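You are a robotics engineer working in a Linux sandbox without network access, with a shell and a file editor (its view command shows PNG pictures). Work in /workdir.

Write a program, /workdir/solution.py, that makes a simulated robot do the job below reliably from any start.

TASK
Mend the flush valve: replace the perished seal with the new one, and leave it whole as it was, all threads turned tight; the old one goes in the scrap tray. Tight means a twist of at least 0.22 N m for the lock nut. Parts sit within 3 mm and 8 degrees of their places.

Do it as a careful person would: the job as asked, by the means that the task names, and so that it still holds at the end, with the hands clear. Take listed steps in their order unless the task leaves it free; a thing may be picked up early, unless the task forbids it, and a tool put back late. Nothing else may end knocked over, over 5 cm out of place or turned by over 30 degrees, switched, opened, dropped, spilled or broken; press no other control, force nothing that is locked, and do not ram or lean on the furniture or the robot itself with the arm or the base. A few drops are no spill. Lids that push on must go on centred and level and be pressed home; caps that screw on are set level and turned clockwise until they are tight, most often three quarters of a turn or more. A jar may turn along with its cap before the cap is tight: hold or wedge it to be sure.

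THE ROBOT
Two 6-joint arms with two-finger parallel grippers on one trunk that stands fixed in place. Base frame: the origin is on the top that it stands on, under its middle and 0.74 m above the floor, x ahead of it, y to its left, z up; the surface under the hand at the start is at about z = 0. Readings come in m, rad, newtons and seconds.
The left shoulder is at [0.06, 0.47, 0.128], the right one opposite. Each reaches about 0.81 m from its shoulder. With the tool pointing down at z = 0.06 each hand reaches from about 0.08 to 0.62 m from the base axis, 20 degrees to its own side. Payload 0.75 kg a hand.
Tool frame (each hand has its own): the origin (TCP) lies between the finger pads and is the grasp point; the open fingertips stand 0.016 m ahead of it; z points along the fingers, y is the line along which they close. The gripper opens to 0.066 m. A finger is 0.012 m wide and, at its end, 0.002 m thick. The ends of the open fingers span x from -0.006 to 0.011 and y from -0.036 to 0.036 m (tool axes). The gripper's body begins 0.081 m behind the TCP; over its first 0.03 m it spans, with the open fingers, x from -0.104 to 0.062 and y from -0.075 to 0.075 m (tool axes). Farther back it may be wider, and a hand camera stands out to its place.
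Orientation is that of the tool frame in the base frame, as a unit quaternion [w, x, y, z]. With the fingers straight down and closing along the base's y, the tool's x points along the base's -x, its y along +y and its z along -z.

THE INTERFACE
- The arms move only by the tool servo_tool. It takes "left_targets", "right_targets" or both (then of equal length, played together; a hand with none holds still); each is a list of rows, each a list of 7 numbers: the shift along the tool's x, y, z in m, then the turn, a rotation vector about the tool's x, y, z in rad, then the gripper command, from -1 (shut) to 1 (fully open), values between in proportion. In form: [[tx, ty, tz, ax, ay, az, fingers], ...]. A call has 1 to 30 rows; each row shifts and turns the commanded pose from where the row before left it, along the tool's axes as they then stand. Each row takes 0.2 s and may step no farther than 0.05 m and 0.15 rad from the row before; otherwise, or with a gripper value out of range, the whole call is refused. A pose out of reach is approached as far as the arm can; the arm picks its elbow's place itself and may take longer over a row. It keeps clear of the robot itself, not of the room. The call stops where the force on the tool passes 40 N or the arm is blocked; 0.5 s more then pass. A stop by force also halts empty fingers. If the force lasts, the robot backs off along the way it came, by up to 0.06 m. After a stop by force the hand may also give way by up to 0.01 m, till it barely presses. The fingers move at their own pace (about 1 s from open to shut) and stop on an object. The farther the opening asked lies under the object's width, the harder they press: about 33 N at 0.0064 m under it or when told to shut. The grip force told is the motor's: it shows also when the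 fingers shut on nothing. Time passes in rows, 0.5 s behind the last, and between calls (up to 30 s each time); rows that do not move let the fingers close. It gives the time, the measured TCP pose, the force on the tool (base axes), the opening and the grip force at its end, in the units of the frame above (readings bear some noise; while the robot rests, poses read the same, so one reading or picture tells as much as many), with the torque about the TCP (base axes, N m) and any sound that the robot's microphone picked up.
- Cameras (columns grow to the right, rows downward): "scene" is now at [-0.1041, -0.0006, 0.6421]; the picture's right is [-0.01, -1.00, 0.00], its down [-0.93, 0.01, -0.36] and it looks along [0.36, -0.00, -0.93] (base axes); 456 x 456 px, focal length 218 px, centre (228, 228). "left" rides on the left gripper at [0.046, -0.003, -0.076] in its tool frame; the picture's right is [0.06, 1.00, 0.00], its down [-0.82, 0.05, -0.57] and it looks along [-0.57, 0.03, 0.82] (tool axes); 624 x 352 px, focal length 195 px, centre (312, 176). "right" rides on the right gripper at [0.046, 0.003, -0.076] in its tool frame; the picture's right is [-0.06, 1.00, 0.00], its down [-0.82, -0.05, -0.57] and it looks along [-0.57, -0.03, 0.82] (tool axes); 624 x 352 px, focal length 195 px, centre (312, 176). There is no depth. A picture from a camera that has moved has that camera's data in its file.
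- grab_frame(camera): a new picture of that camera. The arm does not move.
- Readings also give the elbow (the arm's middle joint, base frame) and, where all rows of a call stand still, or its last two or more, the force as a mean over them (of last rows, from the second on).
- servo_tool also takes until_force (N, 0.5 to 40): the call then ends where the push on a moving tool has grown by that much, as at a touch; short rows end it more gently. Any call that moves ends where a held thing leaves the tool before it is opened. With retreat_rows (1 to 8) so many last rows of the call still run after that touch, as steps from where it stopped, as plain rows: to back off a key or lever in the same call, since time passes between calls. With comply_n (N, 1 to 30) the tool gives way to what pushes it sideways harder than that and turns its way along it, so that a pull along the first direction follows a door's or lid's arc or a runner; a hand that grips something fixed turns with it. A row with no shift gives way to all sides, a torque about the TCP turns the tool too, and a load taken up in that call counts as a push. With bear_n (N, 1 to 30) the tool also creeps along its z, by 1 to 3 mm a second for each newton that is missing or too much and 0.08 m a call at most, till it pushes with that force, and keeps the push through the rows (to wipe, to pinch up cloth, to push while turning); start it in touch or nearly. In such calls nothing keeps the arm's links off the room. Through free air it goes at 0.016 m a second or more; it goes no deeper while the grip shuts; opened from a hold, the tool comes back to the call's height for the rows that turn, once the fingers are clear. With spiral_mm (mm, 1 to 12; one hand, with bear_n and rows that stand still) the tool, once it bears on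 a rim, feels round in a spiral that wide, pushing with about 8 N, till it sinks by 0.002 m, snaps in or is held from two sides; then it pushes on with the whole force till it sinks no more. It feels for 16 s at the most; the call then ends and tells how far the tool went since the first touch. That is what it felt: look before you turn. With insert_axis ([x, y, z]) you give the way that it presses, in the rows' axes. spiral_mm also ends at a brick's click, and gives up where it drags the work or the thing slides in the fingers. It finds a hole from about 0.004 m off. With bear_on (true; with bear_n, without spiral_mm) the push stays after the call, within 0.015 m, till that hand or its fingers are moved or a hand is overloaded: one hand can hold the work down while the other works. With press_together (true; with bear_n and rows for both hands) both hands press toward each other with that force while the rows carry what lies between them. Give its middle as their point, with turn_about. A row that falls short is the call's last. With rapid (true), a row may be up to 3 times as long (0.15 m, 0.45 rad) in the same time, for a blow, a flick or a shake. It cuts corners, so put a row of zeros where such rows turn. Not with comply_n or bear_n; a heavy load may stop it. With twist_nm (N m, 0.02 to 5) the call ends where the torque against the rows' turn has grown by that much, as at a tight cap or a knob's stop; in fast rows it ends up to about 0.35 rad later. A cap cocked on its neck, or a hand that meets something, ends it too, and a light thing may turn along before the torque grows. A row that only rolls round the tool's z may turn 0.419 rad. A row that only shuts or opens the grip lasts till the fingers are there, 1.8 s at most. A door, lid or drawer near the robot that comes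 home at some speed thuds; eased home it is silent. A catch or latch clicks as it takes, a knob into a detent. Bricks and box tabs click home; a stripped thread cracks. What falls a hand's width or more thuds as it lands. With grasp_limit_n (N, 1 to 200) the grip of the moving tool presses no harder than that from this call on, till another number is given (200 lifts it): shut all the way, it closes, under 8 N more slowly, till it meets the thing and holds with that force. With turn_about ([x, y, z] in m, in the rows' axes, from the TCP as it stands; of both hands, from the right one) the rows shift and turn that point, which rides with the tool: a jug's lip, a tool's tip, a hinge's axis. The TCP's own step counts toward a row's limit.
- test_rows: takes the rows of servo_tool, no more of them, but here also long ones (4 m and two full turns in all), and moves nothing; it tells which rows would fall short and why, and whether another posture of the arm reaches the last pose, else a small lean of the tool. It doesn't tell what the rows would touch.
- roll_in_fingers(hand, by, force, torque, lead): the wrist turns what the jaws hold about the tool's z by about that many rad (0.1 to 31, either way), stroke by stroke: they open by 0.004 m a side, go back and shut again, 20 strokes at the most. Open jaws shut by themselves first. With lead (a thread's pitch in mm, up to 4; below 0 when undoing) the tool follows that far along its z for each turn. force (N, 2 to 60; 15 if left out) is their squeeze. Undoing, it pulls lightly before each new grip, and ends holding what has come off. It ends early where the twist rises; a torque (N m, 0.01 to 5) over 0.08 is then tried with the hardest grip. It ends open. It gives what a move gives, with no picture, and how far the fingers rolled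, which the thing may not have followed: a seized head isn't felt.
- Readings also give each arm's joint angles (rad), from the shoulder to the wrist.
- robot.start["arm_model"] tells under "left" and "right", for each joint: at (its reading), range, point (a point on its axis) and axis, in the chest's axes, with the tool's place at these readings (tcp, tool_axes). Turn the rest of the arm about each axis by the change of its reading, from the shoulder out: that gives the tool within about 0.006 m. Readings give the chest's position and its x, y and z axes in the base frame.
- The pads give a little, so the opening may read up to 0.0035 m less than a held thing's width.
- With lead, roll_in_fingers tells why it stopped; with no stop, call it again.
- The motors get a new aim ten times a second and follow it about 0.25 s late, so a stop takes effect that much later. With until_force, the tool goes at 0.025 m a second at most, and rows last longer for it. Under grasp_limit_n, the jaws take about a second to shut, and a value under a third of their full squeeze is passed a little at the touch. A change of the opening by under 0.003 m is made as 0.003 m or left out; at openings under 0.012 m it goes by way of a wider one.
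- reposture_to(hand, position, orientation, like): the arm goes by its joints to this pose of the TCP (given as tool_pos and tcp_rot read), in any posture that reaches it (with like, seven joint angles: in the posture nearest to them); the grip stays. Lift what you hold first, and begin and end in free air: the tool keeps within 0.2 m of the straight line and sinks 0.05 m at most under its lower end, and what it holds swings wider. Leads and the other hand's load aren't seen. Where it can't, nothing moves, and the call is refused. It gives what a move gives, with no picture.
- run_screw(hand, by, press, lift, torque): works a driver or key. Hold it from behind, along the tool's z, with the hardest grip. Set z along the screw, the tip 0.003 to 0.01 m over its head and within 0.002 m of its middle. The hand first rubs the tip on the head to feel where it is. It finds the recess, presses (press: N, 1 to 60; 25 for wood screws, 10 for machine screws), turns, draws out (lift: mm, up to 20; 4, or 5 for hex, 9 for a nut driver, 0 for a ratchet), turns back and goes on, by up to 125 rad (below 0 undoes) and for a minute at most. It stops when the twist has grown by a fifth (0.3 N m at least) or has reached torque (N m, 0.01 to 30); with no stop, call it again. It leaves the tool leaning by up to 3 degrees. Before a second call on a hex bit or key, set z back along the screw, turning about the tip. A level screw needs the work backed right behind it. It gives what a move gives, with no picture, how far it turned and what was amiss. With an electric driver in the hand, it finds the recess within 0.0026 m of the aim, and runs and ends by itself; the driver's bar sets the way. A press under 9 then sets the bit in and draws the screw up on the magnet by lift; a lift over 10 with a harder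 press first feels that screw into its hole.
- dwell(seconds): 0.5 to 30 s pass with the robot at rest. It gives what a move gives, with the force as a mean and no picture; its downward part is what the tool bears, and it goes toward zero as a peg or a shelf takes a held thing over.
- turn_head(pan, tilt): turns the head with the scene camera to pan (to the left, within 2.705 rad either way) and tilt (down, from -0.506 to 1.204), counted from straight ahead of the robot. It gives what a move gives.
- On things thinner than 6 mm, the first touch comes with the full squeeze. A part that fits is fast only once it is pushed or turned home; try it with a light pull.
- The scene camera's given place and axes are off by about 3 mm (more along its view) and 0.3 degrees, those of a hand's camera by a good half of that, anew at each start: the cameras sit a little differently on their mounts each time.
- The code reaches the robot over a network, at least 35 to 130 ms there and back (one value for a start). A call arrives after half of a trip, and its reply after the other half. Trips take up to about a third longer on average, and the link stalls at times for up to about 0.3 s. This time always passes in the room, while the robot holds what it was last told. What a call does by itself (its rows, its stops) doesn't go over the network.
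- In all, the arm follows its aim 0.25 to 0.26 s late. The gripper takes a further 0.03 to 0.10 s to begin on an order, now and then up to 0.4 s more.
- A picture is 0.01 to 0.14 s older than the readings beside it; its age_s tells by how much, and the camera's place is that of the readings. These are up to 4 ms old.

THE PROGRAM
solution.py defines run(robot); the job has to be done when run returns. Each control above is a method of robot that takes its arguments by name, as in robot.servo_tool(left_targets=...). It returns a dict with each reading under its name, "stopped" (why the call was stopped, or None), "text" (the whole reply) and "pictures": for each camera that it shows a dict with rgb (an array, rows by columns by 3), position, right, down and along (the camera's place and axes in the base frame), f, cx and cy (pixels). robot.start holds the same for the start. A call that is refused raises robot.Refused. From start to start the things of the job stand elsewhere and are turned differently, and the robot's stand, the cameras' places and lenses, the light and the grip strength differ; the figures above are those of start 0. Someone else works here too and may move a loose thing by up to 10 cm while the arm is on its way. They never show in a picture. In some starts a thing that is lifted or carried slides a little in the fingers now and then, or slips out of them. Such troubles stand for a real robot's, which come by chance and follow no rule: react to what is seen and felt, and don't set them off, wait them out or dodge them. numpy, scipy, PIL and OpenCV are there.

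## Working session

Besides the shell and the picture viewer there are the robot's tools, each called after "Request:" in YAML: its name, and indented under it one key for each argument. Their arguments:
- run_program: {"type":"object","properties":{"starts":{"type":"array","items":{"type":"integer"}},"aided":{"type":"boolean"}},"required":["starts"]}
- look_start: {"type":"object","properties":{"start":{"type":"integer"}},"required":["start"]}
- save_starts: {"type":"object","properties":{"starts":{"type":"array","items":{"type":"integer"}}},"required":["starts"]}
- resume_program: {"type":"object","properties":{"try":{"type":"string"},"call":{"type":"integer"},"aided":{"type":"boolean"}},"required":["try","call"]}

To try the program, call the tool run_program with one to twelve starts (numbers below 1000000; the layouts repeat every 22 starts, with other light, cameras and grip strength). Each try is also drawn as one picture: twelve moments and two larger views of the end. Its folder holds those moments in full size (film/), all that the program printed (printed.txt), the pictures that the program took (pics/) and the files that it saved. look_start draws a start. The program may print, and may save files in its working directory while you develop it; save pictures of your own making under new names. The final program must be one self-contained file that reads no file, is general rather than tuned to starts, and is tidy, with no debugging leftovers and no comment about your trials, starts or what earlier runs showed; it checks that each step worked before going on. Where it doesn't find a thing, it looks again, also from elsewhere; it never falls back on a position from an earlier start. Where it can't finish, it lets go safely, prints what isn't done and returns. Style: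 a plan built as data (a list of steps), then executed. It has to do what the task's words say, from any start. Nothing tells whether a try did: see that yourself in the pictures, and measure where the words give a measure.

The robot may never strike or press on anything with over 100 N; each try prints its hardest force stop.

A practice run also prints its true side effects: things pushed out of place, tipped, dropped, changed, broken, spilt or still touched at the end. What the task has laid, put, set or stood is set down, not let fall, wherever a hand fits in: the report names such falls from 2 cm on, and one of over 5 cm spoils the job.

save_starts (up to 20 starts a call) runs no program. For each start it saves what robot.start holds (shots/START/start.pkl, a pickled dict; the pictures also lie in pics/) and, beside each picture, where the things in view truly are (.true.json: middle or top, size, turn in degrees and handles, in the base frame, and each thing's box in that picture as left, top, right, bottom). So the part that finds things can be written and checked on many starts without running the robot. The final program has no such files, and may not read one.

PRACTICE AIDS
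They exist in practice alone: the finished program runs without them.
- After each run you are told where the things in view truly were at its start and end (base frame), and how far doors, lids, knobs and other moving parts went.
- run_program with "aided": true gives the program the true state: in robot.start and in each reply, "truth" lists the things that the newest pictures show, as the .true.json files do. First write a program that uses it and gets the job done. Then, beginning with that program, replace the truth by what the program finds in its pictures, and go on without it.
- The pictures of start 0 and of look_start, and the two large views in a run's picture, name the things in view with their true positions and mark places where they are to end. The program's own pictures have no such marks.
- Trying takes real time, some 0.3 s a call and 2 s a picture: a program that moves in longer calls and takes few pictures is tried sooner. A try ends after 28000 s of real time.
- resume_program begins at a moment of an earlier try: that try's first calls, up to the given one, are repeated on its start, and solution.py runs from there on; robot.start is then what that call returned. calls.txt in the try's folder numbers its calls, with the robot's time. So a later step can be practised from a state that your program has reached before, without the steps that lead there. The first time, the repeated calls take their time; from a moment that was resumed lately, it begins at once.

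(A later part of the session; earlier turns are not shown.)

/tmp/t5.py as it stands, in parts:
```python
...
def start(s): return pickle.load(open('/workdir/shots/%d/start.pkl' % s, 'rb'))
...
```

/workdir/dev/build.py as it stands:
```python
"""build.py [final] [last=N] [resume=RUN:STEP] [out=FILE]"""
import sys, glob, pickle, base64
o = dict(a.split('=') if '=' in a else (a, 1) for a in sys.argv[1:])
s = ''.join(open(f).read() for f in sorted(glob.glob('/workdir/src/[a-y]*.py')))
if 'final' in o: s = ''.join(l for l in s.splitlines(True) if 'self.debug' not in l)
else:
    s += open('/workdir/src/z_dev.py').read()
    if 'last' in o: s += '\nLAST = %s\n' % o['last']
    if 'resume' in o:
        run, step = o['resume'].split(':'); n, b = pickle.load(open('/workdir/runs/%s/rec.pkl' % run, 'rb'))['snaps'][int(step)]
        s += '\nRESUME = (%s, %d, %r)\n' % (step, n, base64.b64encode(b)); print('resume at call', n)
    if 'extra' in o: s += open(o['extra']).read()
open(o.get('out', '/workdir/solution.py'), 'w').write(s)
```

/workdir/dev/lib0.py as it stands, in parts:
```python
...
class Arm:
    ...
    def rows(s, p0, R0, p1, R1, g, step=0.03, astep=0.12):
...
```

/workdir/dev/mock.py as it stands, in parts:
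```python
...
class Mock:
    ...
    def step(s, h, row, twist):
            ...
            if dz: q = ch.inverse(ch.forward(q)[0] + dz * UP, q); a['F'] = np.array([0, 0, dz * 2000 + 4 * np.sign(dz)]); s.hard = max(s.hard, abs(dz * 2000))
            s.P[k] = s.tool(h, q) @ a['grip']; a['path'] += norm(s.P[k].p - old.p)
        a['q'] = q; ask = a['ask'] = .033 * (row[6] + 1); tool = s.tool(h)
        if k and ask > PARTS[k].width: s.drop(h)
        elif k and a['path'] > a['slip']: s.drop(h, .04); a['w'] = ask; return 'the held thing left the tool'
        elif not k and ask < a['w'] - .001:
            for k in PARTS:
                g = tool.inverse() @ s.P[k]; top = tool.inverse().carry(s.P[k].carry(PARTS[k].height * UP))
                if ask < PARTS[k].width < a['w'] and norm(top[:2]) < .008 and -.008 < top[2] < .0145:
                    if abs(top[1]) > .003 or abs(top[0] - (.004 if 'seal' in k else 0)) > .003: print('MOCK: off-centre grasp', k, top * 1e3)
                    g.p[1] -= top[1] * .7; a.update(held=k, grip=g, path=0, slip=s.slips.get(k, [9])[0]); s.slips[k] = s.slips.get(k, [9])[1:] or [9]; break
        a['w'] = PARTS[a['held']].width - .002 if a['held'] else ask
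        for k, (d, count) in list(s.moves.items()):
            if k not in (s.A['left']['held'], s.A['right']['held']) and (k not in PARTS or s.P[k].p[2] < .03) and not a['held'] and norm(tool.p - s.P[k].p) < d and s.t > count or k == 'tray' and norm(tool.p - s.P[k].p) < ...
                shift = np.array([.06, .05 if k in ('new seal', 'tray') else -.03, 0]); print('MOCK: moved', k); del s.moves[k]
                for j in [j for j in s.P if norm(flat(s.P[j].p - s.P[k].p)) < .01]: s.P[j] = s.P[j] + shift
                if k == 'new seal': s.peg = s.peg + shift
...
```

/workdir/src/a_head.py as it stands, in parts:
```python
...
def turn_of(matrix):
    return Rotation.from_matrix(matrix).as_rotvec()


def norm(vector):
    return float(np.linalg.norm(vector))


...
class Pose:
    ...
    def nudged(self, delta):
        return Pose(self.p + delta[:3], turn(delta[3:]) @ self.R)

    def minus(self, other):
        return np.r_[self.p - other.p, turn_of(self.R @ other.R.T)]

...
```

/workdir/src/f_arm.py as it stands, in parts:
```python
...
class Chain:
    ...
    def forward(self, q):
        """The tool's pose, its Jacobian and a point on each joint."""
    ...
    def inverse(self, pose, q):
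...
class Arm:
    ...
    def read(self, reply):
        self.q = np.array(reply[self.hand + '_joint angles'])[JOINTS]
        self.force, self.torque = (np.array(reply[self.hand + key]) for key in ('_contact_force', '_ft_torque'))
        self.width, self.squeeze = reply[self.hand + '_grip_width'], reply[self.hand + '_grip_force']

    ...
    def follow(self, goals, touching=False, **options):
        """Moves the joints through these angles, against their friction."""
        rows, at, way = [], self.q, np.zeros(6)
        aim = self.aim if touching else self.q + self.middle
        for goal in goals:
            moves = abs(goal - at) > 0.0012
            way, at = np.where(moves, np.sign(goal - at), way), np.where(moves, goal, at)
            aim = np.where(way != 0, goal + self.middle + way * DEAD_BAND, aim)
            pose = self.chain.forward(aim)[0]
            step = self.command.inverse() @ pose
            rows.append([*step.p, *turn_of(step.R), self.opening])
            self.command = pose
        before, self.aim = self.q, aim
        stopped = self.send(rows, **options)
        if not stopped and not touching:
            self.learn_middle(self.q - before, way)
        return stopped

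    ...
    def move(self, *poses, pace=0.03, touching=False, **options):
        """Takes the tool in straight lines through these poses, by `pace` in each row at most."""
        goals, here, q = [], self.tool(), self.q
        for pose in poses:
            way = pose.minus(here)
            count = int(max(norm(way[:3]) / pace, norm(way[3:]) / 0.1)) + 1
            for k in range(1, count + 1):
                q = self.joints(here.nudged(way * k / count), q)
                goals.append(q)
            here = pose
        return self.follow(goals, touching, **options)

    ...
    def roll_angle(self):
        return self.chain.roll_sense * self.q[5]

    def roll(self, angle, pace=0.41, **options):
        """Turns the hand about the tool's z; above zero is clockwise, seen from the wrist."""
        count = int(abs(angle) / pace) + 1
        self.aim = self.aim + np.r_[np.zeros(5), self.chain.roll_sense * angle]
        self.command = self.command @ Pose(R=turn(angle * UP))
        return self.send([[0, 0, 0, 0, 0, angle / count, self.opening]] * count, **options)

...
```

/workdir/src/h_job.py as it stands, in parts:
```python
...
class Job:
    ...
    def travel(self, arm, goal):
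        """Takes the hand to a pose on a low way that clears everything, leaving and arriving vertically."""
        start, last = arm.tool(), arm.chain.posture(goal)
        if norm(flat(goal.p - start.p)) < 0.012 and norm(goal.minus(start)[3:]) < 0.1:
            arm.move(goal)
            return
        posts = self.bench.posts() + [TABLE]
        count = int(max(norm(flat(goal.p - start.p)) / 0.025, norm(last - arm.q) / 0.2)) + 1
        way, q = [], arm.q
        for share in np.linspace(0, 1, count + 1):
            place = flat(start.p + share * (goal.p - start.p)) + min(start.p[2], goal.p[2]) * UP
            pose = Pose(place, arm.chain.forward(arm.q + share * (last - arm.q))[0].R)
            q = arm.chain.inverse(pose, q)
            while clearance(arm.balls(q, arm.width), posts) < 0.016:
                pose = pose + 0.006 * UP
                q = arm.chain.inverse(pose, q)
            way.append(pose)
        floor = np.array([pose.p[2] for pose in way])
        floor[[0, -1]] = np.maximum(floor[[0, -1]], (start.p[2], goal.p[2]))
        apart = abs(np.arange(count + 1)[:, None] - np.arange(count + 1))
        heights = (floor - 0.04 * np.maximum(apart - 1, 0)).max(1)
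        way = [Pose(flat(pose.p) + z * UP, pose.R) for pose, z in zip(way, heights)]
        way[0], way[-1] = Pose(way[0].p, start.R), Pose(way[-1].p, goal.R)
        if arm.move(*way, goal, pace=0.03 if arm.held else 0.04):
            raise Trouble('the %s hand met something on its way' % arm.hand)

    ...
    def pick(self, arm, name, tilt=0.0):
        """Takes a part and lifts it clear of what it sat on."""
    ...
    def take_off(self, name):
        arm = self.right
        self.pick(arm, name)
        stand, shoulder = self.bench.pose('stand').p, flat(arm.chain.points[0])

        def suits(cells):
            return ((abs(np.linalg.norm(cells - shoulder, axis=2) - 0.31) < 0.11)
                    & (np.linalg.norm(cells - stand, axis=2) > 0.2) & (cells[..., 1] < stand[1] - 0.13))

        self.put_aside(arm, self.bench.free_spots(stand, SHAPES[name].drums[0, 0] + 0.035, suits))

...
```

```bash
cd /workdir; python3 - <<'E'
s=open('src/f_arm.py').read()
s=s.replace('''            pose = self.chain.forward(aim)[0]
            step = self.command.inverse() @ pose
            rows.append([*step.p, *turn_of(step.R), self.opening])
            self.command = pose
''','''            start, step = self.command, self.chain.forward(aim)[0].minus(self.command)
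            count = int(max(norm(step[:3]) / 0.048, norm(step[3:]) / 0.147)) + 1
            for k in range(1, count + 1):
                pose = start.nudged(step * k / count)
                row = self.command.inverse() @ pose
                rows.append([*row.p, *turn_of(row.R), self.opening])
                self.command = pose
''')
s=s.replace("norm(way[3:]) / 0.1))","norm(way[3:]) / 0.13))")
open('src/f_arm.py','w').write(s)
s=open('src/h_job.py').read()
s=s.replace("norm(last - arm.q) / 0.2))","norm(last - arm.q) / 0.15))")
s=s.replace('''        self.pick(arm, name)
        stand, shoulder''','''        self.pick(arm, name)
        if abs(arm.roll_angle()) > 1:
            arm.roll(-arm.roll_angle())
        stand, shoulder''')
open('src/h_job.py','w').write(s)
E
sed -i 's/-.008 < top\[2\]/-.02 < top[2]/' dev/mock.py; time python3 dev/mock.py 0 > /tmp/o.txt 2>&1; grep -A200 "STEP 7" /tmp/o.txt | cut -c1-170 | head -150; tail -20 /tmp/o.txt
```

```text
[136 170s] STEP 7 pass_over old seal real 5 offsets [  5.1  -0.8   5.  -37.   -6.8   2.1] flex [ 0.   0.5 -1.3  0.1  9.  -0. ] mount [ 0.1 -0.2 -0.3 -1.6  2.1  0.3]
[137 175s]   move [  44.1 -150.6  230. ] miss [-1.3  3.5  1.7] F [ 0.  0. -3.] 
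[138 175s]   sight stand True ov0.97 sh0.81 su0 n556 moved [-0.1  0.5  0.2] [  36.6 -150.6    0.1] y-0 t0.0 T(35 -150 0 y0 t0)
[139 175s]   move [  44.  -150.1  212.6] miss [ 0.5 -0.1  1.2] F [ 0.  0. -3.] 
[140 175s]   sight stand True ov0.96 sh0.79 su0 n551 moved [ 0.   0.  -0.1] [  36.6 -150.6    0.1] y-0 t0.0 T(35 -150 0 y0 t0)
[141 177s]   move [  44.1 -150.1  142.6] miss [-0.4 -1.5  0.1] F [ 0.  0. -3.] 
[142 177s]   sight stand True ov0.96 sh0.78 su1 n509 moved [ 0.  -0.2 -0.4] [  36.6 -150.8    0.1] y-0 t0.0 T(35 -150 0 y0 t0)
[143 178s]   move [  44.  -150.3   82.6] miss [-1.  -0.6  0.7] F [ 0.  0. -3.] 
[144 178s]   sight stand True ov0.98 sh0.81 su2 n384 moved [-0.3 -0.1  0. ] [  36.5 -150.8    0.1] y-0 t0.0 T(35 -150 0 y0 t0)
[145 179s]   move [  44.1 -150.2   62.6] miss [-0.   0.3  0.1] F [ 0.  0. -3.] 
[146 179s]   sight stand True ov0.98 sh0.83 su0 n353 moved [-0.1  0.1  0.1] [  36.4 -150.8    0.1] y-0 t0.0 T(35 -150 0 y0 t0)
[146 179s]   settle 0 calls [0.  0.2 0.1] -> [0.  0.2 0.1] lean [-0.3 -0.1 -0.1]
[147 180s]   take old seal w 0.056 gf 33 F [ 0.  0. -3.] T [0. 0. 0.]
[148 181s]   move [  44.  -150.2   81.1] miss [0.3 0.1 0.2] F [ 0.  0. -3.] foot 75.3
[149 181s]   load old seal ov0.72 sh0.51 su0 n88 grip [1.3 0.  9.8] [38.  -0.1] [  36.7 -150.6   74.9] y-0 t0.4 T(35 -150 75 y0 t0)
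[149 181s]   sight stand True ov1.00 sh0.92 su0 n209 moved [-0.1  0.1  0. ] [  36.4 -150.7    0.1] y-0 t0.0 T(35 -150 0 y0 t0)
[150 183s]   move [  43.9 -150.1  116.5] miss [ 0.  -0.1 -0.3] F [ 0.  0. -3.] foot 109.8
[151 183s]   load old seal ov0.72 sh0.52 su1 n88 grip [1.3 0.  9.8] [37.6  0. ] [  36.4 -150.8  109.7] y-0 t1.0 T(35 -150 110 y0 t0)
[151 183s]   sight stand True ov0.96 sh0.86 su1 n148 moved [-0.   0.  -0.2] [  36.4 -150.7    0.1] y-0 t0.0 T(35 -150 0 y0 t0)
[152 185s]   move [  43.8 -150.1  156.6] miss [ 1.   1.5 -0.3] F [ 0.  0. -3.] foot 149.7
[153 185s]   load old seal ov0.83 sh0.67 su0 n88 grip [ 1.5 -0.   9.6] [38.4 -0.2] [  37.4 -149.2  150. ] y-0 t0.5 T(36 -148 150 y0 t0)
[153 185s]   sight stand True ov1.00 sh0.99 su0 n111 moved [-0.1 -0.1  0.1] [  36.3 -150.7    0.1] y-0 t0.0 T(35 -150 0 y0 t0)
[154 188s]   move [  43.8 -150.   206.3] miss [-0.8  0.2  0.7] F [ 0.  0. -3.] foot 200.8
[155 188s]   load old seal ov1.00 sh0.83 su0 n88 grip [1.4 0.  9.7] [38.3 -0. ] [  35.5 -150.3  200.7] y-0 t0.2 T(34 -150 201 y0 t0)
[155 188s]   sight stand True ov1.00 sh0.98 su0 n117 moved [0.  0.  0.1] [  36.3 -150.8    0.1] y-0 t0.0 T(35 -150 0 y0 t0)
[156 192s]   move [308.7  -3.5  26.3] miss [-2.3 -1.4 -4. ] F [ 0.  0. -3.] foot 15.9
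[157 192s]   load old seal ov1.00 sh0.89 su0 n88 grip [1.4 0.  9.7] [38.3 -0. ] [299.7  -1.5  15.9] y-32 t0.3 T(298 0 17 y-31 t0)
[158 193s]   move [308.7  -3.5  15.7] miss [-0.2 -1.  -2.6] F [ 0.  0. -3.] foot 6.8
[159 194s]   move* [308.7  -3.5  10.2] miss [ 0.2 -0.5 -0.5] F [ 0.  0. -3.] foot 3.4
[161 196s]   move [309.   -3.5  45.2] miss [ 0.3 -0.4  0.3] F [ 0.  0. -3.] 
[162 196s]   sight old seal True ov1.00 sh0.91 su0 n105 moved [-0.1  0.3 -0.9] [302.3  -0.1  -0. ] y-32 t0.0 T(300 1 0 y-31 t0)
[162 196s] STEP 8 scrap old seal real 5 offsets [  5.1   0.4   4.5 -37.1  -5.9   6.1] flex [ 0.   0.2 -1.3  0.8  7.3 -0. ] mount [ 0.1 -0.2 -0.3 -1.6  2.2  0.3]
[163 201s]   move [ 300. -423.  320.] miss [ 2.8 -1.7  2.4] F [ 0.  0. -3.] 
[164 207s]   move [304.6  -4.6  60. ] miss [-4.  -0.7  2.1] F [ 0.  0. -3.] 
[165 207s]   sight old seal True ov1.00 sh0.90 su1 n104 moved [-1.   3.5 -0.1] [301.8   0.2  -0. ] y-32 t0.0 T(300 1 0 y-31 t0)
[166 208s]   move [304.   -4.2  40. ] miss [0.7 0.6 0.3] F [ 0.  0. -3.] 
[167 208s]   sight old seal True ov1.00 sh0.89 su0 n104 moved [ 0.1 -0.1  0.1] [301.7   0.3  -0. ] y-32 t0.0 T(300 1 0 y-31 t0)
[168 209s]   move [304.   -4.2  15. ] miss [ 0.4  0.7 -0.4] F [ 0.  0. -3.] 
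[169 210s]   move* [304.4  -3.5  13.1] miss [-0.6  0.7 -0.2] F [ 0.  0. -3.] 
[170 211s]   take old seal w 0.056 gf 33 F [ 0.  0. -3.] T [0. 0. 0.]
[171 212s]   move [304.   -3.2  42.9] miss [ 0.1 -0.1  1.4] F [ 0.  0. -3.] foot 31.3
[172 215s]   move [176.2  65.9  92.9] miss [-1.4 -0.7  1.8] F [ 0.  0. -3.] foot 81.8
[173 215s]   load old seal ov1.00 sh0.89 su0 n90 grip [ 4.1  0.3 13.1] [ 0.5 -0. ] [170.9  66.6  81.7] y15 t0.3 T(170 68 82 y15 t0)
[173 215s]   sight tray True ov1.00 sh1.00 su1 n51 moved [ 0.8 -1.1  0.8] [172.8  66.5   0. ] y72 t0.0 T(173 67 0 y74 t0)
[174 216s]   move [176.7  65.   36.1] miss [-0.   0.1  0.3] F [ 0.  0. -3.] foot 23.3
[175 216s]   load old seal ov1.00 sh0.89 su0 n90 grip [ 4.1  0.4 13.1] [ 0.4 -0. ] [172.8  66.6  23.3] y13 t0.1 T(172 67 24 y13 t0)
[176 217s]   move [176.7  65.   22.5] miss [0.  0.1 0.2] F [ 0.  0. -3.] foot 9.6
[177 218s]   move* [176.7  65.   17. ] miss [-0.2  0.9 -0.3] F [ 0.  0. -3.] foot 3.6
[179 220s]   move [176.3  66.2  51.4] miss [-0.2  0.3  0.1] F [ 0.  0. -3.] 
[180 220s]   sight old seal True ov1.00 sh0.91 su0 n104 moved [-0.3  0.1 -0.4] [172.3  67.6   2.9] y14 t0.0 T(172 68 3 y13 t0)
[181 226s]   move [300. 423. 320.] miss [ 5.8  2.7 -0.3] F [ 0.  0. -3.] 
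[181 226s] STEP 9 fit new seal real 6 offsets [  7.2   0.7   4.2 -37.2  -5.9   6.2] flex [ 0.   0.2 -1.3  0.4  7.3 -0. ] mount [ 0.1 -0.2 -0.2 -1.6  2.3  0.3]
[182 231s]   move [187.1 -71.4  75.5] miss [-2.8 -0.6  1.6] F [ 0.  0. -3.] 
[183 231s]   sight new seal True ov1.00 sh1.00 su0 n105 moved [ 0.9 -1.1 -0. ] [182.7 -66.9  24.3] y-0 t0.0 T(182 -66 24 y0 t0)
[184 232s]   move [187.9 -72.5  55.5] miss [-0.8 -0.5 -0.3] F [ 0.  0. -3.] 
[185 232s]   sight new seal True ov1.00 sh1.00 su1 n105 moved [-0.3 -0.1 -0. ] [182.6 -67.   24.3] y-0 t0.0 T(182 -66 24 y0 t0)
[186 233s]   move [187.7 -72.5  30.5] miss [-0.3 -0.2  0.6] F [ 0.  0. -3.] 
[187 233s]   sight new seal True ov1.00 sh1.00 su0 n102 moved [0.1 0.1 0. ] [182.6 -66.9  24.3] y-0 t0.0 T(182 -66 24 y0 t0)
[187 233s]   settle 0 calls [-0.4 -0.4  0.6] -> [-0.4 -0.4  0.6] lean [ 1.2 -0.6 -1. ]
[188 234s]   take new seal w 0.056 gf 33 F [ 0.  0. -3.] T [0. 0. 0.]
[189 235s]   move [187.6 -72.7  61. ] miss [0.4 1.  2. ] F [ 0.  0. -3.] foot 56.3
[190 239s]   move [  88.1 -146.6  206.9] miss [1.  0.9 0.5] F [ 0.  0. -3.] foot 200.7
[191 239s]   load new seal ov1.00 sh1.00 su0 n89 grip [ 1.1  0.2 10.1] [38.4  0.1] [  81.5 -146.1  200.6] y51 t0.3 T(81 -146 201 y51 t0)
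[191 239s]   sight stand True ov1.00 sh0.93 su0 n51 moved [0.1 0.3 0. ] [  35.7 -150.5    0.2] y-0 t0.0 T(35 -150 0 y0 t0)
[192 240s]   move [  43.2 -150.1  206.9] miss [ 0.4  0.8 -0.6] F [ 0.  0. -3.] foot 199.6
[193 241s]   move [  43.3 -150.1  198.9] miss [0.1 0.5 1.1] F [ 0.  0. -3.] foot 193.3
[195 242s]   move [  43.3 -150.2  198.9] miss [0.1 0.6 0.2] F [ 0.  0. -3.] foot 192.4
[196 243s]   settle 3 calls [0.1 0.5 1.1] -> [-0.   0.1  0.4] lean [-1.5  0.6  0.1]
[197 244s]   move* [  43.3 -150.1  188.9] miss [-0.4 -0.1  1.1] F [ 0.  0. -3.] foot 183.3
[198 247s]   move* [  43.3 -150.2  158. ] miss [-0.4 -0.7  1.2] F [ 0.  0. -3.] foot 152.4
[199 249s]   move* [  43.3 -150.2  125.7] miss [-0.5 -0.9  0.5] F [ 0.  0. -3.] foot 119.5
[200 251s]   move* [  43.3 -150.2   93.5] miss [-0.6 -1.5  1.3] F [ 0.  0. -3.] foot 88.0
[201 253s]   move* [  43.3 -150.2   61.2] miss [-0.9 -2.   1.7] F [0.  0.  5.4] foot 56.2
[203 255s]   move [  42.3 -152.    82.7] miss [-0.3 -1.   0.5] F [ 0.  0. -3.] 
[204 255s]   sight stand True ov0.97 sh0.89 su1 n382 moved [-0.1 -0.1 -0.2] [  35.6 -150.6    0.2] y-0 t0.1 T(35 -150 0 y0 t0)
[204 255s]   gauge new seal True ov0.76 sh0.76 su0 n105 z 56.2 -> 56.1 T(35 -150 56 y51 t0)
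[205 257s]   move [  42.1 -152.9  233. ] miss [0.3 1.7 1. ] F [ 0.  0. -3.] 
[205 257s] STEP 10 fit tube real 6 offsets [  7.1   0.9   3.8 -37.2  -5.5   6.4] flex [ 0.   0.2 -1.3 -0.4  6.5 -0. ] mount [ 0.1 -0.2 -0.2 -1.5  2.3  0.3]
[206 261s]   move [ 309.7 -426.7  134. ] miss [-2.  -3.4 -1.4] F [ 0.  0. -3.] 
[207 261s]   sight tube True ov1.00 sh0.66 su0 n161 moved [-0.3 -0.1 -0.3] [ 309.6 -426.8   -0.1] y-55 t0.0 T(310 -426 0 y-54 t0)
[208 262s]   move [ 309.6 -426.8  113.9] miss [-0.7  0.1 -0.8] F [ 0.  0. -3.] 
[209 262s]   sight tube True ov1.00 sh0.65 su0 n160 moved [ 0.2 -0.2 -0. ] [ 309.6 -426.8   -0.1] y-55 t0.0 T(310 -426 0 y-54 t0)
[210 263s]   move [ 309.6 -426.8   88.9] miss [-0.9  0.6  0.6] F [ 0.  0. -3.] 
[211 263s]   sight tube True ov1.00 sh0.62 su0 n160 moved [ 0.   0.1 -0.1] [ 309.7 -426.8   -0.1] y-55 t0.0 T(310 -426 0 y-54 t0)
[212 264s]   settle 1 calls [-0.9  0.5  0.7] -> [ 0.  -0.4  0.7] lean [-2.2 -4.5  2.8]
[213 265s]   take tube w 0.025 gf 33 F [ 0.  0. -3.] T [0. 0. 0.]
[214 266s]   move [ 309.7 -427.2  119.6] miss [ 0.3  0.  -0.2] F [ 0.  0. -3.] foot 29.7
[215 271s]   move [  54.4 -109.8  289.9] miss [-0.1  3.8  0.9] F [ 0.  0. -3.] foot 201.1
[216 271s]   load tube ov1.00 sh0.79 su1 n130 grip [ 0.4  0.5 89.7] [-0.3 -0.2] [  53.2 -105.2  201.1] y-0 t0.7 T(52 -104 201 y0 t0)
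[216 271s]   sight stand True ov1.00 sh0.93 su1 n358 moved [ 0.4 -0.3  0.2] [  35.8 -150.6    0.2] y-0 t0.0 T(35 -150 0 y0 t0)
[217 273s]   move [  35.8 -150.7  289.8] miss [-0.8 -0.2  0.7] F [ 0.  0. -3.] foot 201.0
[218 273s]   move [  36.2 -150.8  281.8] miss [1.3 0.2 0.6] F [ 0.  0. -3.] foot 192.8
[219 274s]   settle 1 calls [1.4 0.4 0.6] -> [-0.   0.3  0.6] lean [-0.4  4.9  0.8]
[220 276s]   move* [  36.5 -151.   271.8] miss [-0.4 -0.6  0.5] F [ 0.  0. -3.] foot 182.7
[221 278s]   move* [  36.8 -151.3  241.5] miss [-0.3 -1.2  0.8] F [ 0.  0. -3.] foot 152.8
[222 280s]   move* [  36.7 -151.4  210.6] miss [ 0.6 -1.5 -0.9] F [ 0.  0. -3.] foot 120.0
[223 282s]   move* [  36.6 -151.2  179.6] miss [-2.1 -1.9  1. ] F [ 0.  0. -3.] foot 91.0
[224 284s]   move* [  36.7 -151.5  148.6] miss [-2.3 -1.8  1.7] F [0.  0.  5.6] foot 60.7
[226 286s]   move [  34.4 -153.3  170.3] miss [-0.2 -1.9  0.3] F [ 0.  0. -3.] 
[227 286s]   sight stand True ov0.95 sh0.83 su0 n537 moved [ 0.2 -0.2  0.1] [  35.9 -150.7    0.2] y-0 t0.0 T(35 -150 0 y0 t0)
[227 286s]   gauge tube True ov0.88 sh0.71 su0 n162 z 60.7 -> 60.4 T(35 -150 61 y0 t0)
[228 287s]   move [  34.1 -155.1  233. ] miss [0.4 0.2 0.5] F [ 0.  0. -3.] 
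[228 287s] STEP 11 fit cage real 7 offsets [  7.2   1.3   3.4 -37.1  -5.8   6.6] flex [ 0.   0.2 -1.3 -0.3  6.   0. ] mount [ 0.1 -0.2 -0.3 -1.5  2.4  0.3]
[229 291s]   move [ 330.3 -326.7  128. ] miss [-3.8 -1.4 -4.1] F [ 0.  0. -3.] 
[230 291s]   sight cage True ov0.89 sh0.76 su0 n185 moved [-0.1  0.2  0. ] [ 330.2 -326.6    0. ] y-36 t0.1 T(331 -326 0 y-36 t0)
[231 292s]   move [ 330.2 -326.6  108. ] miss [ 0.  -0.4 -0.4] F [ 0.  0. -3.] 
[232 292s]   sight cage True ov0.92 sh0.78 su1 n183 moved [ 0.2 -0.   0.2] [ 330.3 -326.6    0.1] y-36 t0.1 T(331 -326 0 y-36 t0)
[233 293s]   move [ 330.3 -326.6   83.1] miss [-0.4 -0.5  0.6] F [ 0.  0. -3.] 
[234 293s]   sight cage True ov0.95 sh0.76 su1 n179 moved [-0.1  0.  -0.1] [ 330.2 -326.6    0. ] y-36 t0.1 T(331 -326 0 y-36 t0)
[234 293s]   settle 0 calls [-0.2 -0.5  0.7] -> [-0.2 -0.5  0.7] lean [ 0.7 -2.3 -1.1]
[235 294s]   take cage w 0.046 gf 33 F [ 0.  0. -3.] T [0. 0. 0.]
[236 295s]   move [ 329.3 -327.5  112.9] miss [-0.2 -0.1  0.3] F [ 0.  0. -3.] foot 30.3
[237 300s]   move [   2.8 -102.   283.1] miss [-0.4  3.7  3.4] F [ 0.  0. -3.] foot 203.6
[238 300s]   load cage ov1.00 sh0.88 su0 n146 grip [-1.   0.2 83.1] [-0.1 -0. ] [  1.  -96.7 203.5] y60 t0.6 T(0 -96 203 y59 t0)
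[238 300s]   sight stand True ov0.79 sh0.74 su0 n406 moved [ 0.1 -0.1  0.3] [  36.  -150.8    0.3] y-0 t0.0 T(35 -150 0 y0 t0)
[239 302s]   move [  36.6 -151.6  283.3] miss [ 0.4  0.4 -0.8] F [ 0.  0. -3.] foot 199.5
[240 304s]   move [  36.6 -151.5  201.3] miss [-0.5 -1.5  0.6] F [ 0.  0. -3.] foot 118.8
[241 305s]   move [  36.7 -151.7  201.3] miss [-0.4  0.1  0.8] F [ 0.  0. -3.] foot 119.1
[241 305s]   settle 1 calls [-0.6 -1.4  0.6] -> [-0.4  0.2  0.8] lean [1.  0.1 4. ]
[242 306s]   move* [  36.7 -151.7  191.3] miss [-0.  -1.2  5.7] F [ 0.   0.  17.7] foot 114.0
[243 308s]   move* [  37.8 -151.4  191.3] miss [-0.5 -0.9  6. ] F [ 0.  0. 16.] foot 114.2
[244 309s]   move* [  35.9 -150.5  191.3] miss [-0.6 -1.2  5.6] F [ 0.   0.  15.5] foot 113.8
[245 311s]   move* [  36.8 -152.2  191.3] miss [ 0.1 -1.2  5.7] F [ 0.   0.  15.9] foot 113.9
[246 312s]   move* [  37.4 -150.   191.3] miss [ 0.5 -0.8  5.5] F [ 0.  0. 15.] foot 113.7
[247 314s]   move* [  35.7 -150.9  191.3] miss [-0.6 -0.3  5.5] F [ 0.   0.  15.6] foot 113.8
[248 315s]   move* [  37.7 -151.3  191.3] miss [-0.3 -0.7  5.8] F [ 0.   0.  16.1] foot 114.1
[249 317s]   move* [  38.9 -150.6  191.3] miss [-0.3 -0.5  5.7] F [ 0.   0.  17.7] foot 114.0
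[250 318s]   move* [  35.1 -148.8  191.3] miss [-0.9 -0.3  5.6] F [ 0.   0.  14.8] foot 113.8
[251 320s]   move* [  36.8 -152.7  191.3] miss [-0.6 -0.2  5.6] F [ 0.   0.  15.2] foot 113.8
[252 322s]   move* [  38.1 -148.7  191.3] miss [-0.1 -0.8  5.9] F [ 0.   0.  16.3] foot 114.1
[253 323s]   move* [  34.6 -150.6  191.3] miss [-0.8 -0.6  6. ] F [ 0.   0.  17.9] foot 114.2
[254 325s]   move* [  38.6 -151.2  191.3] miss [ 0.1 -0.9  5.7] F [ 0.   0.  17.8] foot 114.0
[255 326s]   move* [  36.1 -147.5  191.3] miss [-1.2 -0.1  5.9] F [ 0.   0.  16.1] foot 114.2
[256 328s]   move* [  35.7 -151.6  191.3] miss [0.3 0.2 5.7] F [ 0.   0.  15.1] foot 113.9
[257 330s]   move* [  38.8 -149.   191.3] miss [-0.3 -0.3  5.8] F [ 0.   0.  16.4] foot 114.0
[257 330s] TROUBLE the cage does not go on
Not done: fit cage - the cage does not go on
[257 330s] END real 8
RESULT 0 hard 14 t 330 old seal [-0.8  0.9  3. ] new seal [0. 0. 0.] tube [0. 0. 0.] cage [ 2.2  0.1 80. ] float [ 204.  -220.1 -114. ] head [ 210.7 -132.4 -153. ] nut [ 
[242 306s]   move* [  36.7 -151.7  191.3] miss [-0.  -1.2  5.7] F [ 0.   0.  17.7] foot 114.0
[243 308s]   move* [  37.8 -151.4  191.3] miss [-0.5 -0.9  6. ] F [ 0.  0. 16.] foot 114.2
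[244 309s]   move* [  35.9 -150.5  191.3] miss [-0.6 -1.2  5.6] F [ 0.   0.  15.5] foot 113.8
[245 311s]   move* [  36.8 -152.2  191.3] miss [ 0.1 -1.2  5.7] F [ 0.   0.  15.9] foot 113.9
[246 312s]   move* [  37.4 -150.   191.3] miss [ 0.5 -0.8  5.5] F [ 0.  0. 15.] foot 113.7
[247 314s]   move* [  35.7 -150.9  191.3] miss [-0.6 -0.3  5.5] F [ 0.   0.  15.6] foot 113.8
[248 315s]   move* [  37.7 -151.3  191.3] miss [-0.3 -0.7  5.8] F [ 0.   0.  16.1] foot 114.1
[249 317s]   move* [  38.9 -150.6  191.3] miss [-0.3 -0.5  5.7] F [ 0.   0.  17.7] foot 114.0
[250 318s]   move* [  35.1 -148.8  191.3] miss [-0.9 -0.3  5.6] F [ 0.   0.  14.8] foot 113.8
[251 320s]   move* [  36.8 -152.7  191.3] miss [-0.6 -0.2  5.6] F [ 0.   0.  15.2] foot 113.8
[252 322s]   move* [  38.1 -148.7  191.3] miss [-0.1 -0.8  5.9] F [ 0.   0.  16.3] foot 114.1
[253 323s]   move* [  34.6 -150.6  191.3] miss [-0.8 -0.6  6. ] F [ 0.   0.  17.9] foot 114.2
[254 325s]   move* [  38.6 -151.2  191.3] miss [ 0.1 -0.9  5.7] F [ 0.   0.  17.8] foot 114.0
[255 326s]   move* [  36.1 -147.5  191.3] miss [-1.2 -0.1  5.9] F [ 0.   0.  16.1] foot 114.2
[256 328s]   move* [  35.7 -151.6  191.3] miss [0.3 0.2 5.7] F [ 0.   0.  15.1] foot 113.9
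[257 330s]   move* [  38.8 -149.   191.3] miss [-0.3 -0.3  5.8] F [ 0.   0.  16.4] foot 114.0
[257 330s] TROUBLE the cage does not go on
Not done: fit cage - the cage does not go on
[257 330s] END real 8
RESULT 0 hard 14 t 330 old seal [-0.8  0.9  3. ] new seal [0. 0. 0.] tube [0. 0. 0.] cage [ 2.2  0.1 80. ] float [ 204.  -220.1 -114. ] head [ 210.7 -132.4 -153. ] nut [ 134.9 -147.9 -173. ]
real	0m7.972s
user	0m13.621s
sys	0m0.152s
```

```bash
cd /workdir; ls; ls src dev runs | head -80; wc -l src/*.py dev/*.py
```

```text
alltruth.txt
dev
pics
runs
shots
solution.py
src
start0
dev:
arm2.py
build.py
e1.py
e2.py
e3.py
e4.py
e5.py
e6.py
ef.py
fingers.npy
fingers.py
h.py
kin.py
lib0.py
lib1.py
mock.py
mont.py

runs:
003_start0
004_start1
005_start0
005_start10
005_start12
006_start0
007_start0
008_start0
009_start0
009_start10
009_start12
009_start3
010_start0
010_start12
010_start3
011_start0
011_start12

src:
a_head.py
b_shapes.py
b_sizes.py
c_fit.py
d_find.py
e_belief.py
f_arm.py
g_bench.py
h_job.py
z_dev.py
   112 src/a_head.py
    44 src/b_shapes.py
    43 src/b_sizes.py
   168 src/c_fit.py
    46 src/d_find.py
    43 src/e_belief.py
   313 src/f_arm.py
   114 src/g_bench.py
   430 src/h_job.py
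    84 src/z_dev.py
   127 dev/arm2.py
    13 dev/build.py
    29 dev/e1.py
    19 dev/e2.py
    20 dev/e3.py
    18 dev/e4.py
    63 dev/e5.py
    32 dev/e6.py
   168 dev/ef.py
    78 dev/fingers.py
    35 dev/h.py
    25 dev/kin.py
    56 dev/lib0.py
    63 dev/lib1.py
   136 dev/mock.py
    15 dev/mont.py
  2294 total
```

```bash
cd /workdir; cat src/a_head.py src/b_shapes.py src/b_sizes.py
```

```text
"""Mends a flush valve: strips it down, swaps the seal, builds it up again and tightens the nut.

Everything is located by fitting the outlines of the known parts to the camera pictures. The
same fits teach a Kalman filter how far each arm truly is from its joint readings.
"""
from collections import namedtuple

import cv2
import numpy as np
from scipy.linalg import block_diag
from scipy.ndimage import gaussian_filter1d
from scipy.spatial.transform import Rotation

cv2.setNumThreads(1)
MM = 1e-3
DEG = np.pi / 180
UP = np.array([0.0, 0.0, 1.0])


# ---------------------------------------------------------------- geometry

def turn(vector):
    return cv2.Rodrigues(np.asarray(vector, float))[0]


def turn_of(matrix):
    return Rotation.from_matrix(matrix).as_rotvec()


def norm(vector):
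    return float(np.linalg.norm(vector))


def flat(point):
    return np.array([point[0], point[1], 0.0])


def bearing(vector):
    return float(np.arctan2(vector[1], vector[0]))


def wrap(angle):
    return (angle + np.pi) % (2 * np.pi) - np.pi


def toward(heading):
    return np.array([np.cos(heading), np.sin(heading), 0.0])


def squared_up(matrix):
    u, _, vt = np.linalg.svd(np.array(matrix, float))
    return u @ vt


def cross_matrix(v):
    return np.array([[0, -v[2], v[1]], [v[2], 0, -v[0]], [-v[1], v[0], 0]])


def lever(arm):
    """Carries a small (shift, turn) about one point over to the point that lies `arm` from it."""
    return np.block([[np.eye(3), -cross_matrix(arm)], [np.zeros((3, 3)), np.eye(3)]])


def carried(cov, arm):
    return lever(arm) @ cov @ lever(arm).T


def spread(shift, rise, tilt, spin):
    """Covariance of a pose from its sideways, upward, tilting and spinning deviations."""
    return np.diag(np.array([shift, shift, rise, tilt, tilt, spin]) ** 2) + 1e-12 * np.eye(6)


class Pose:
    """A place p with axes R."""

    def __init__(self, p=(0, 0, 0), R=None):
        self.p = np.array(p, float)
        self.R = np.eye(3) if R is None else np.array(R, float)

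    def __matmul__(self, other):
        return Pose(self.p + self.R @ other.p, self.R @ other.R)

    def __add__(self, shift):
        return Pose(self.p + shift, self.R)

    def inverse(self):
        return Pose(-self.R.T @ self.p, self.R.T)

    def carry(self, points):
        return points @ self.R.T + self.p

    def nudged(self, delta):
        return Pose(self.p + delta[:3], turn(delta[3:]) @ self.R)

    def minus(self, other):
        return np.r_[self.p - other.p, turn_of(self.R @ other.R.T)]

    def lean(self):
        return float(np.arccos(np.clip(self.R[2, 2], -1, 1)))

    def yaw(self):
        return bearing(self.R[:, 0])


def upright(place, yaw=0.0):
    return Pose(place, turn(yaw * UP))


def hand_axes(heading, tilt=0.0):
    """Fingers down, the camera side facing away from `heading`; a tilt leans that side upward."""
    return turn([0, 0, heading]) @ turn([0, tilt, 0]) @ np.diag([-1.0, 1.0, -1.0])



# ---------------------------------------------------------------- the things of the job

class Shape:
    """An outline in mm above a thing's foot: drums (r, low, high), rims (r, height), lines and studs."""

    def __init__(self, drums=(), rims=(), lines=(), studs=(), play=0.0, pace=4.0):
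        self.drums = np.array(drums, float).reshape(-1, 3) * MM
        self.rims = np.array(rims, float).reshape(-1, 2) * MM
        self.lines = np.array(lines, float).reshape(-1, 2, 3) * MM
        self.studs = np.array(studs, float).reshape(-1, 4) * MM
        self.play, self.pace = play * MM, pace * MM

    def edges(self, eye):
        """The outline from `eye`, as a list of (points, tangents)."""
        found = [stroke(a, b, self.pace) for a, b in self.lines] + [arc(r, z) for r, z in self.rims]
        found += [(arc(r, z)[0] + (x, y, 0), arc(r, z)[1]) for x, y, r, z in self.studs]
        facing, distance = bearing(eye), norm(eye[:2])
        for r, low, high in self.drums:
            half = np.arccos(r / max(distance, r))
            found.append(arc(r, high, facing + half, facing + 2 * np.pi - half))
            found.append(arc(r, low, facing - half, facing + half))
            for side in (facing - half, facing + half) if half else ():
                found.append(stroke(r * toward(side) + low * UP, r * toward(side) + high * UP, self.pace))
        return found


def arc(r, z, first=0.0, last=2 * np.pi):
    count = int((last - first) * (4 + 250 * r))
    a = first + (last - first) * (np.arange(count) + 0.5) / max(count, 1)
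    return np.c_[r * np.cos(a), r * np.sin(a), z + 0 * a], np.c_[-np.sin(a), np.cos(a), 0 * a]


def stroke(a, b, pace):
    along = np.linspace(0, 1, int(norm(b - a) / pace) + 2)[1:-1, None]
    return a + along * (b - a), np.tile((b - a) / norm(b - a), (len(along), 1))


def rectangle(x, y, z, cut):
    return ([[(s * x, cut - y, z), (s * x, y - cut, z)] for s in (-1, 1)]
            + [[(cut - x, s * y, z), (x - cut, s * y, z)] for s in (-1, 1)])


SHAPES = {
    'stand': Shape([(40, 13.8, 31.5), (6, 56, 166.2), (3.8, 168, 187)], [(3.15, 188)], rectangle(60.1, 74.4, 13.2, 5),
                   [(x, y, 3.3, 15.6) for x in (-40.4, 40.4) for y in (-50.6, 50.6)]),
    'tray': Shape(lines=rectangle(65, 50, 27.5, 14)),
    'old seal': Shape([(28.8, 0.5, 4)], [(6.4, 4.6)], play=0.5),
    'new seal': Shape([(28.8, 0.5, 4)], [(6.4, 4.6)], play=0.5),
    'tube': Shape([(27.4, 0, 2.5), (13.7, 1, 98.8)], [(6.8, 99.8)], play=0.5),
    'cage': Shape([(35.9, 1.5, 47.3), (24, 44, 79)], [(14.5, 79.8)], play=0.6),
    'float': Shape([(28, 1.9, 22.1)], [(14.55, 22.2)], play=0.8),
    'head': Shape([(23, 0, 18.9)], [(5.4, 20)], play=0.7),
    'nut': Shape([(16.1, 0.9, 13.4)], [(4.6, 14)], play=0.1),
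}

# Hue and its tolerance in degrees, range of saturation, range of brightness beside the table's.
COLOURS = {
    'table': (110, 42, 0.06, 0.31, 0.25, 1.5),
    'stand': (212, 25, 0.14, 0.80, 0.30, 1.05),
    'tray': (52, 14, 0.28, 1.00, 0.90, 9.0),
    'old seal': (38, 28, 0.10, 0.45, 0.25, 0.85),
    'new seal': (9, 14, 0.40, 1.00, 0.60, 9.0),
    'tube': (40, 30, 0.04, 0.25, 0.90, 9.0),
    'cage': (0, 180, 0.00, 0.13, 0.95, 9.0),
    'float': (210, 18, 0.33, 1.00, 0.50, 9.0),
    'head': (130, 22, 0.33, 1.00, 0.45, 9.0),
    'nut': (0, 180, 0.00, 0.14, 0.10, 0.85),
}

# The width under the fingers, the height, how far above the foot the TCP takes it, the height of
# the foot when the part is home, and the heights of the foot where its bore can catch on the way.
Part = namedtuple('Part', 'width height grip seat gates')
PARTS = {
    'old seal': Part(0.058, 0.0045, 0.0150, 0.0563, (0.188,)),
    'new seal': Part(0.058, 0.0045, 0.0150, 0.0563, (0.188,)),
    'tube': Part(0.027, 0.100, 0.089, 0.0608, (0.188,)),
    'cage': Part(0.048, 0.080, 0.083, 0.034, (0.114,)),
    'float': Part(0.056, 0.024, 0.021, 0.114, (0.161,)),
    'head': Part(0.046, 0.020, 0.020, 0.153, (0.188,)),
    'nut': Part(0.032, 0.014, 0.018, 0.173, (0.188,)),
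}
ROD_TOP = 0.188
PITCH = 0.00125
PEG_SHOULDER = 0.0243
TRAY_FLOOR = 0.003
```

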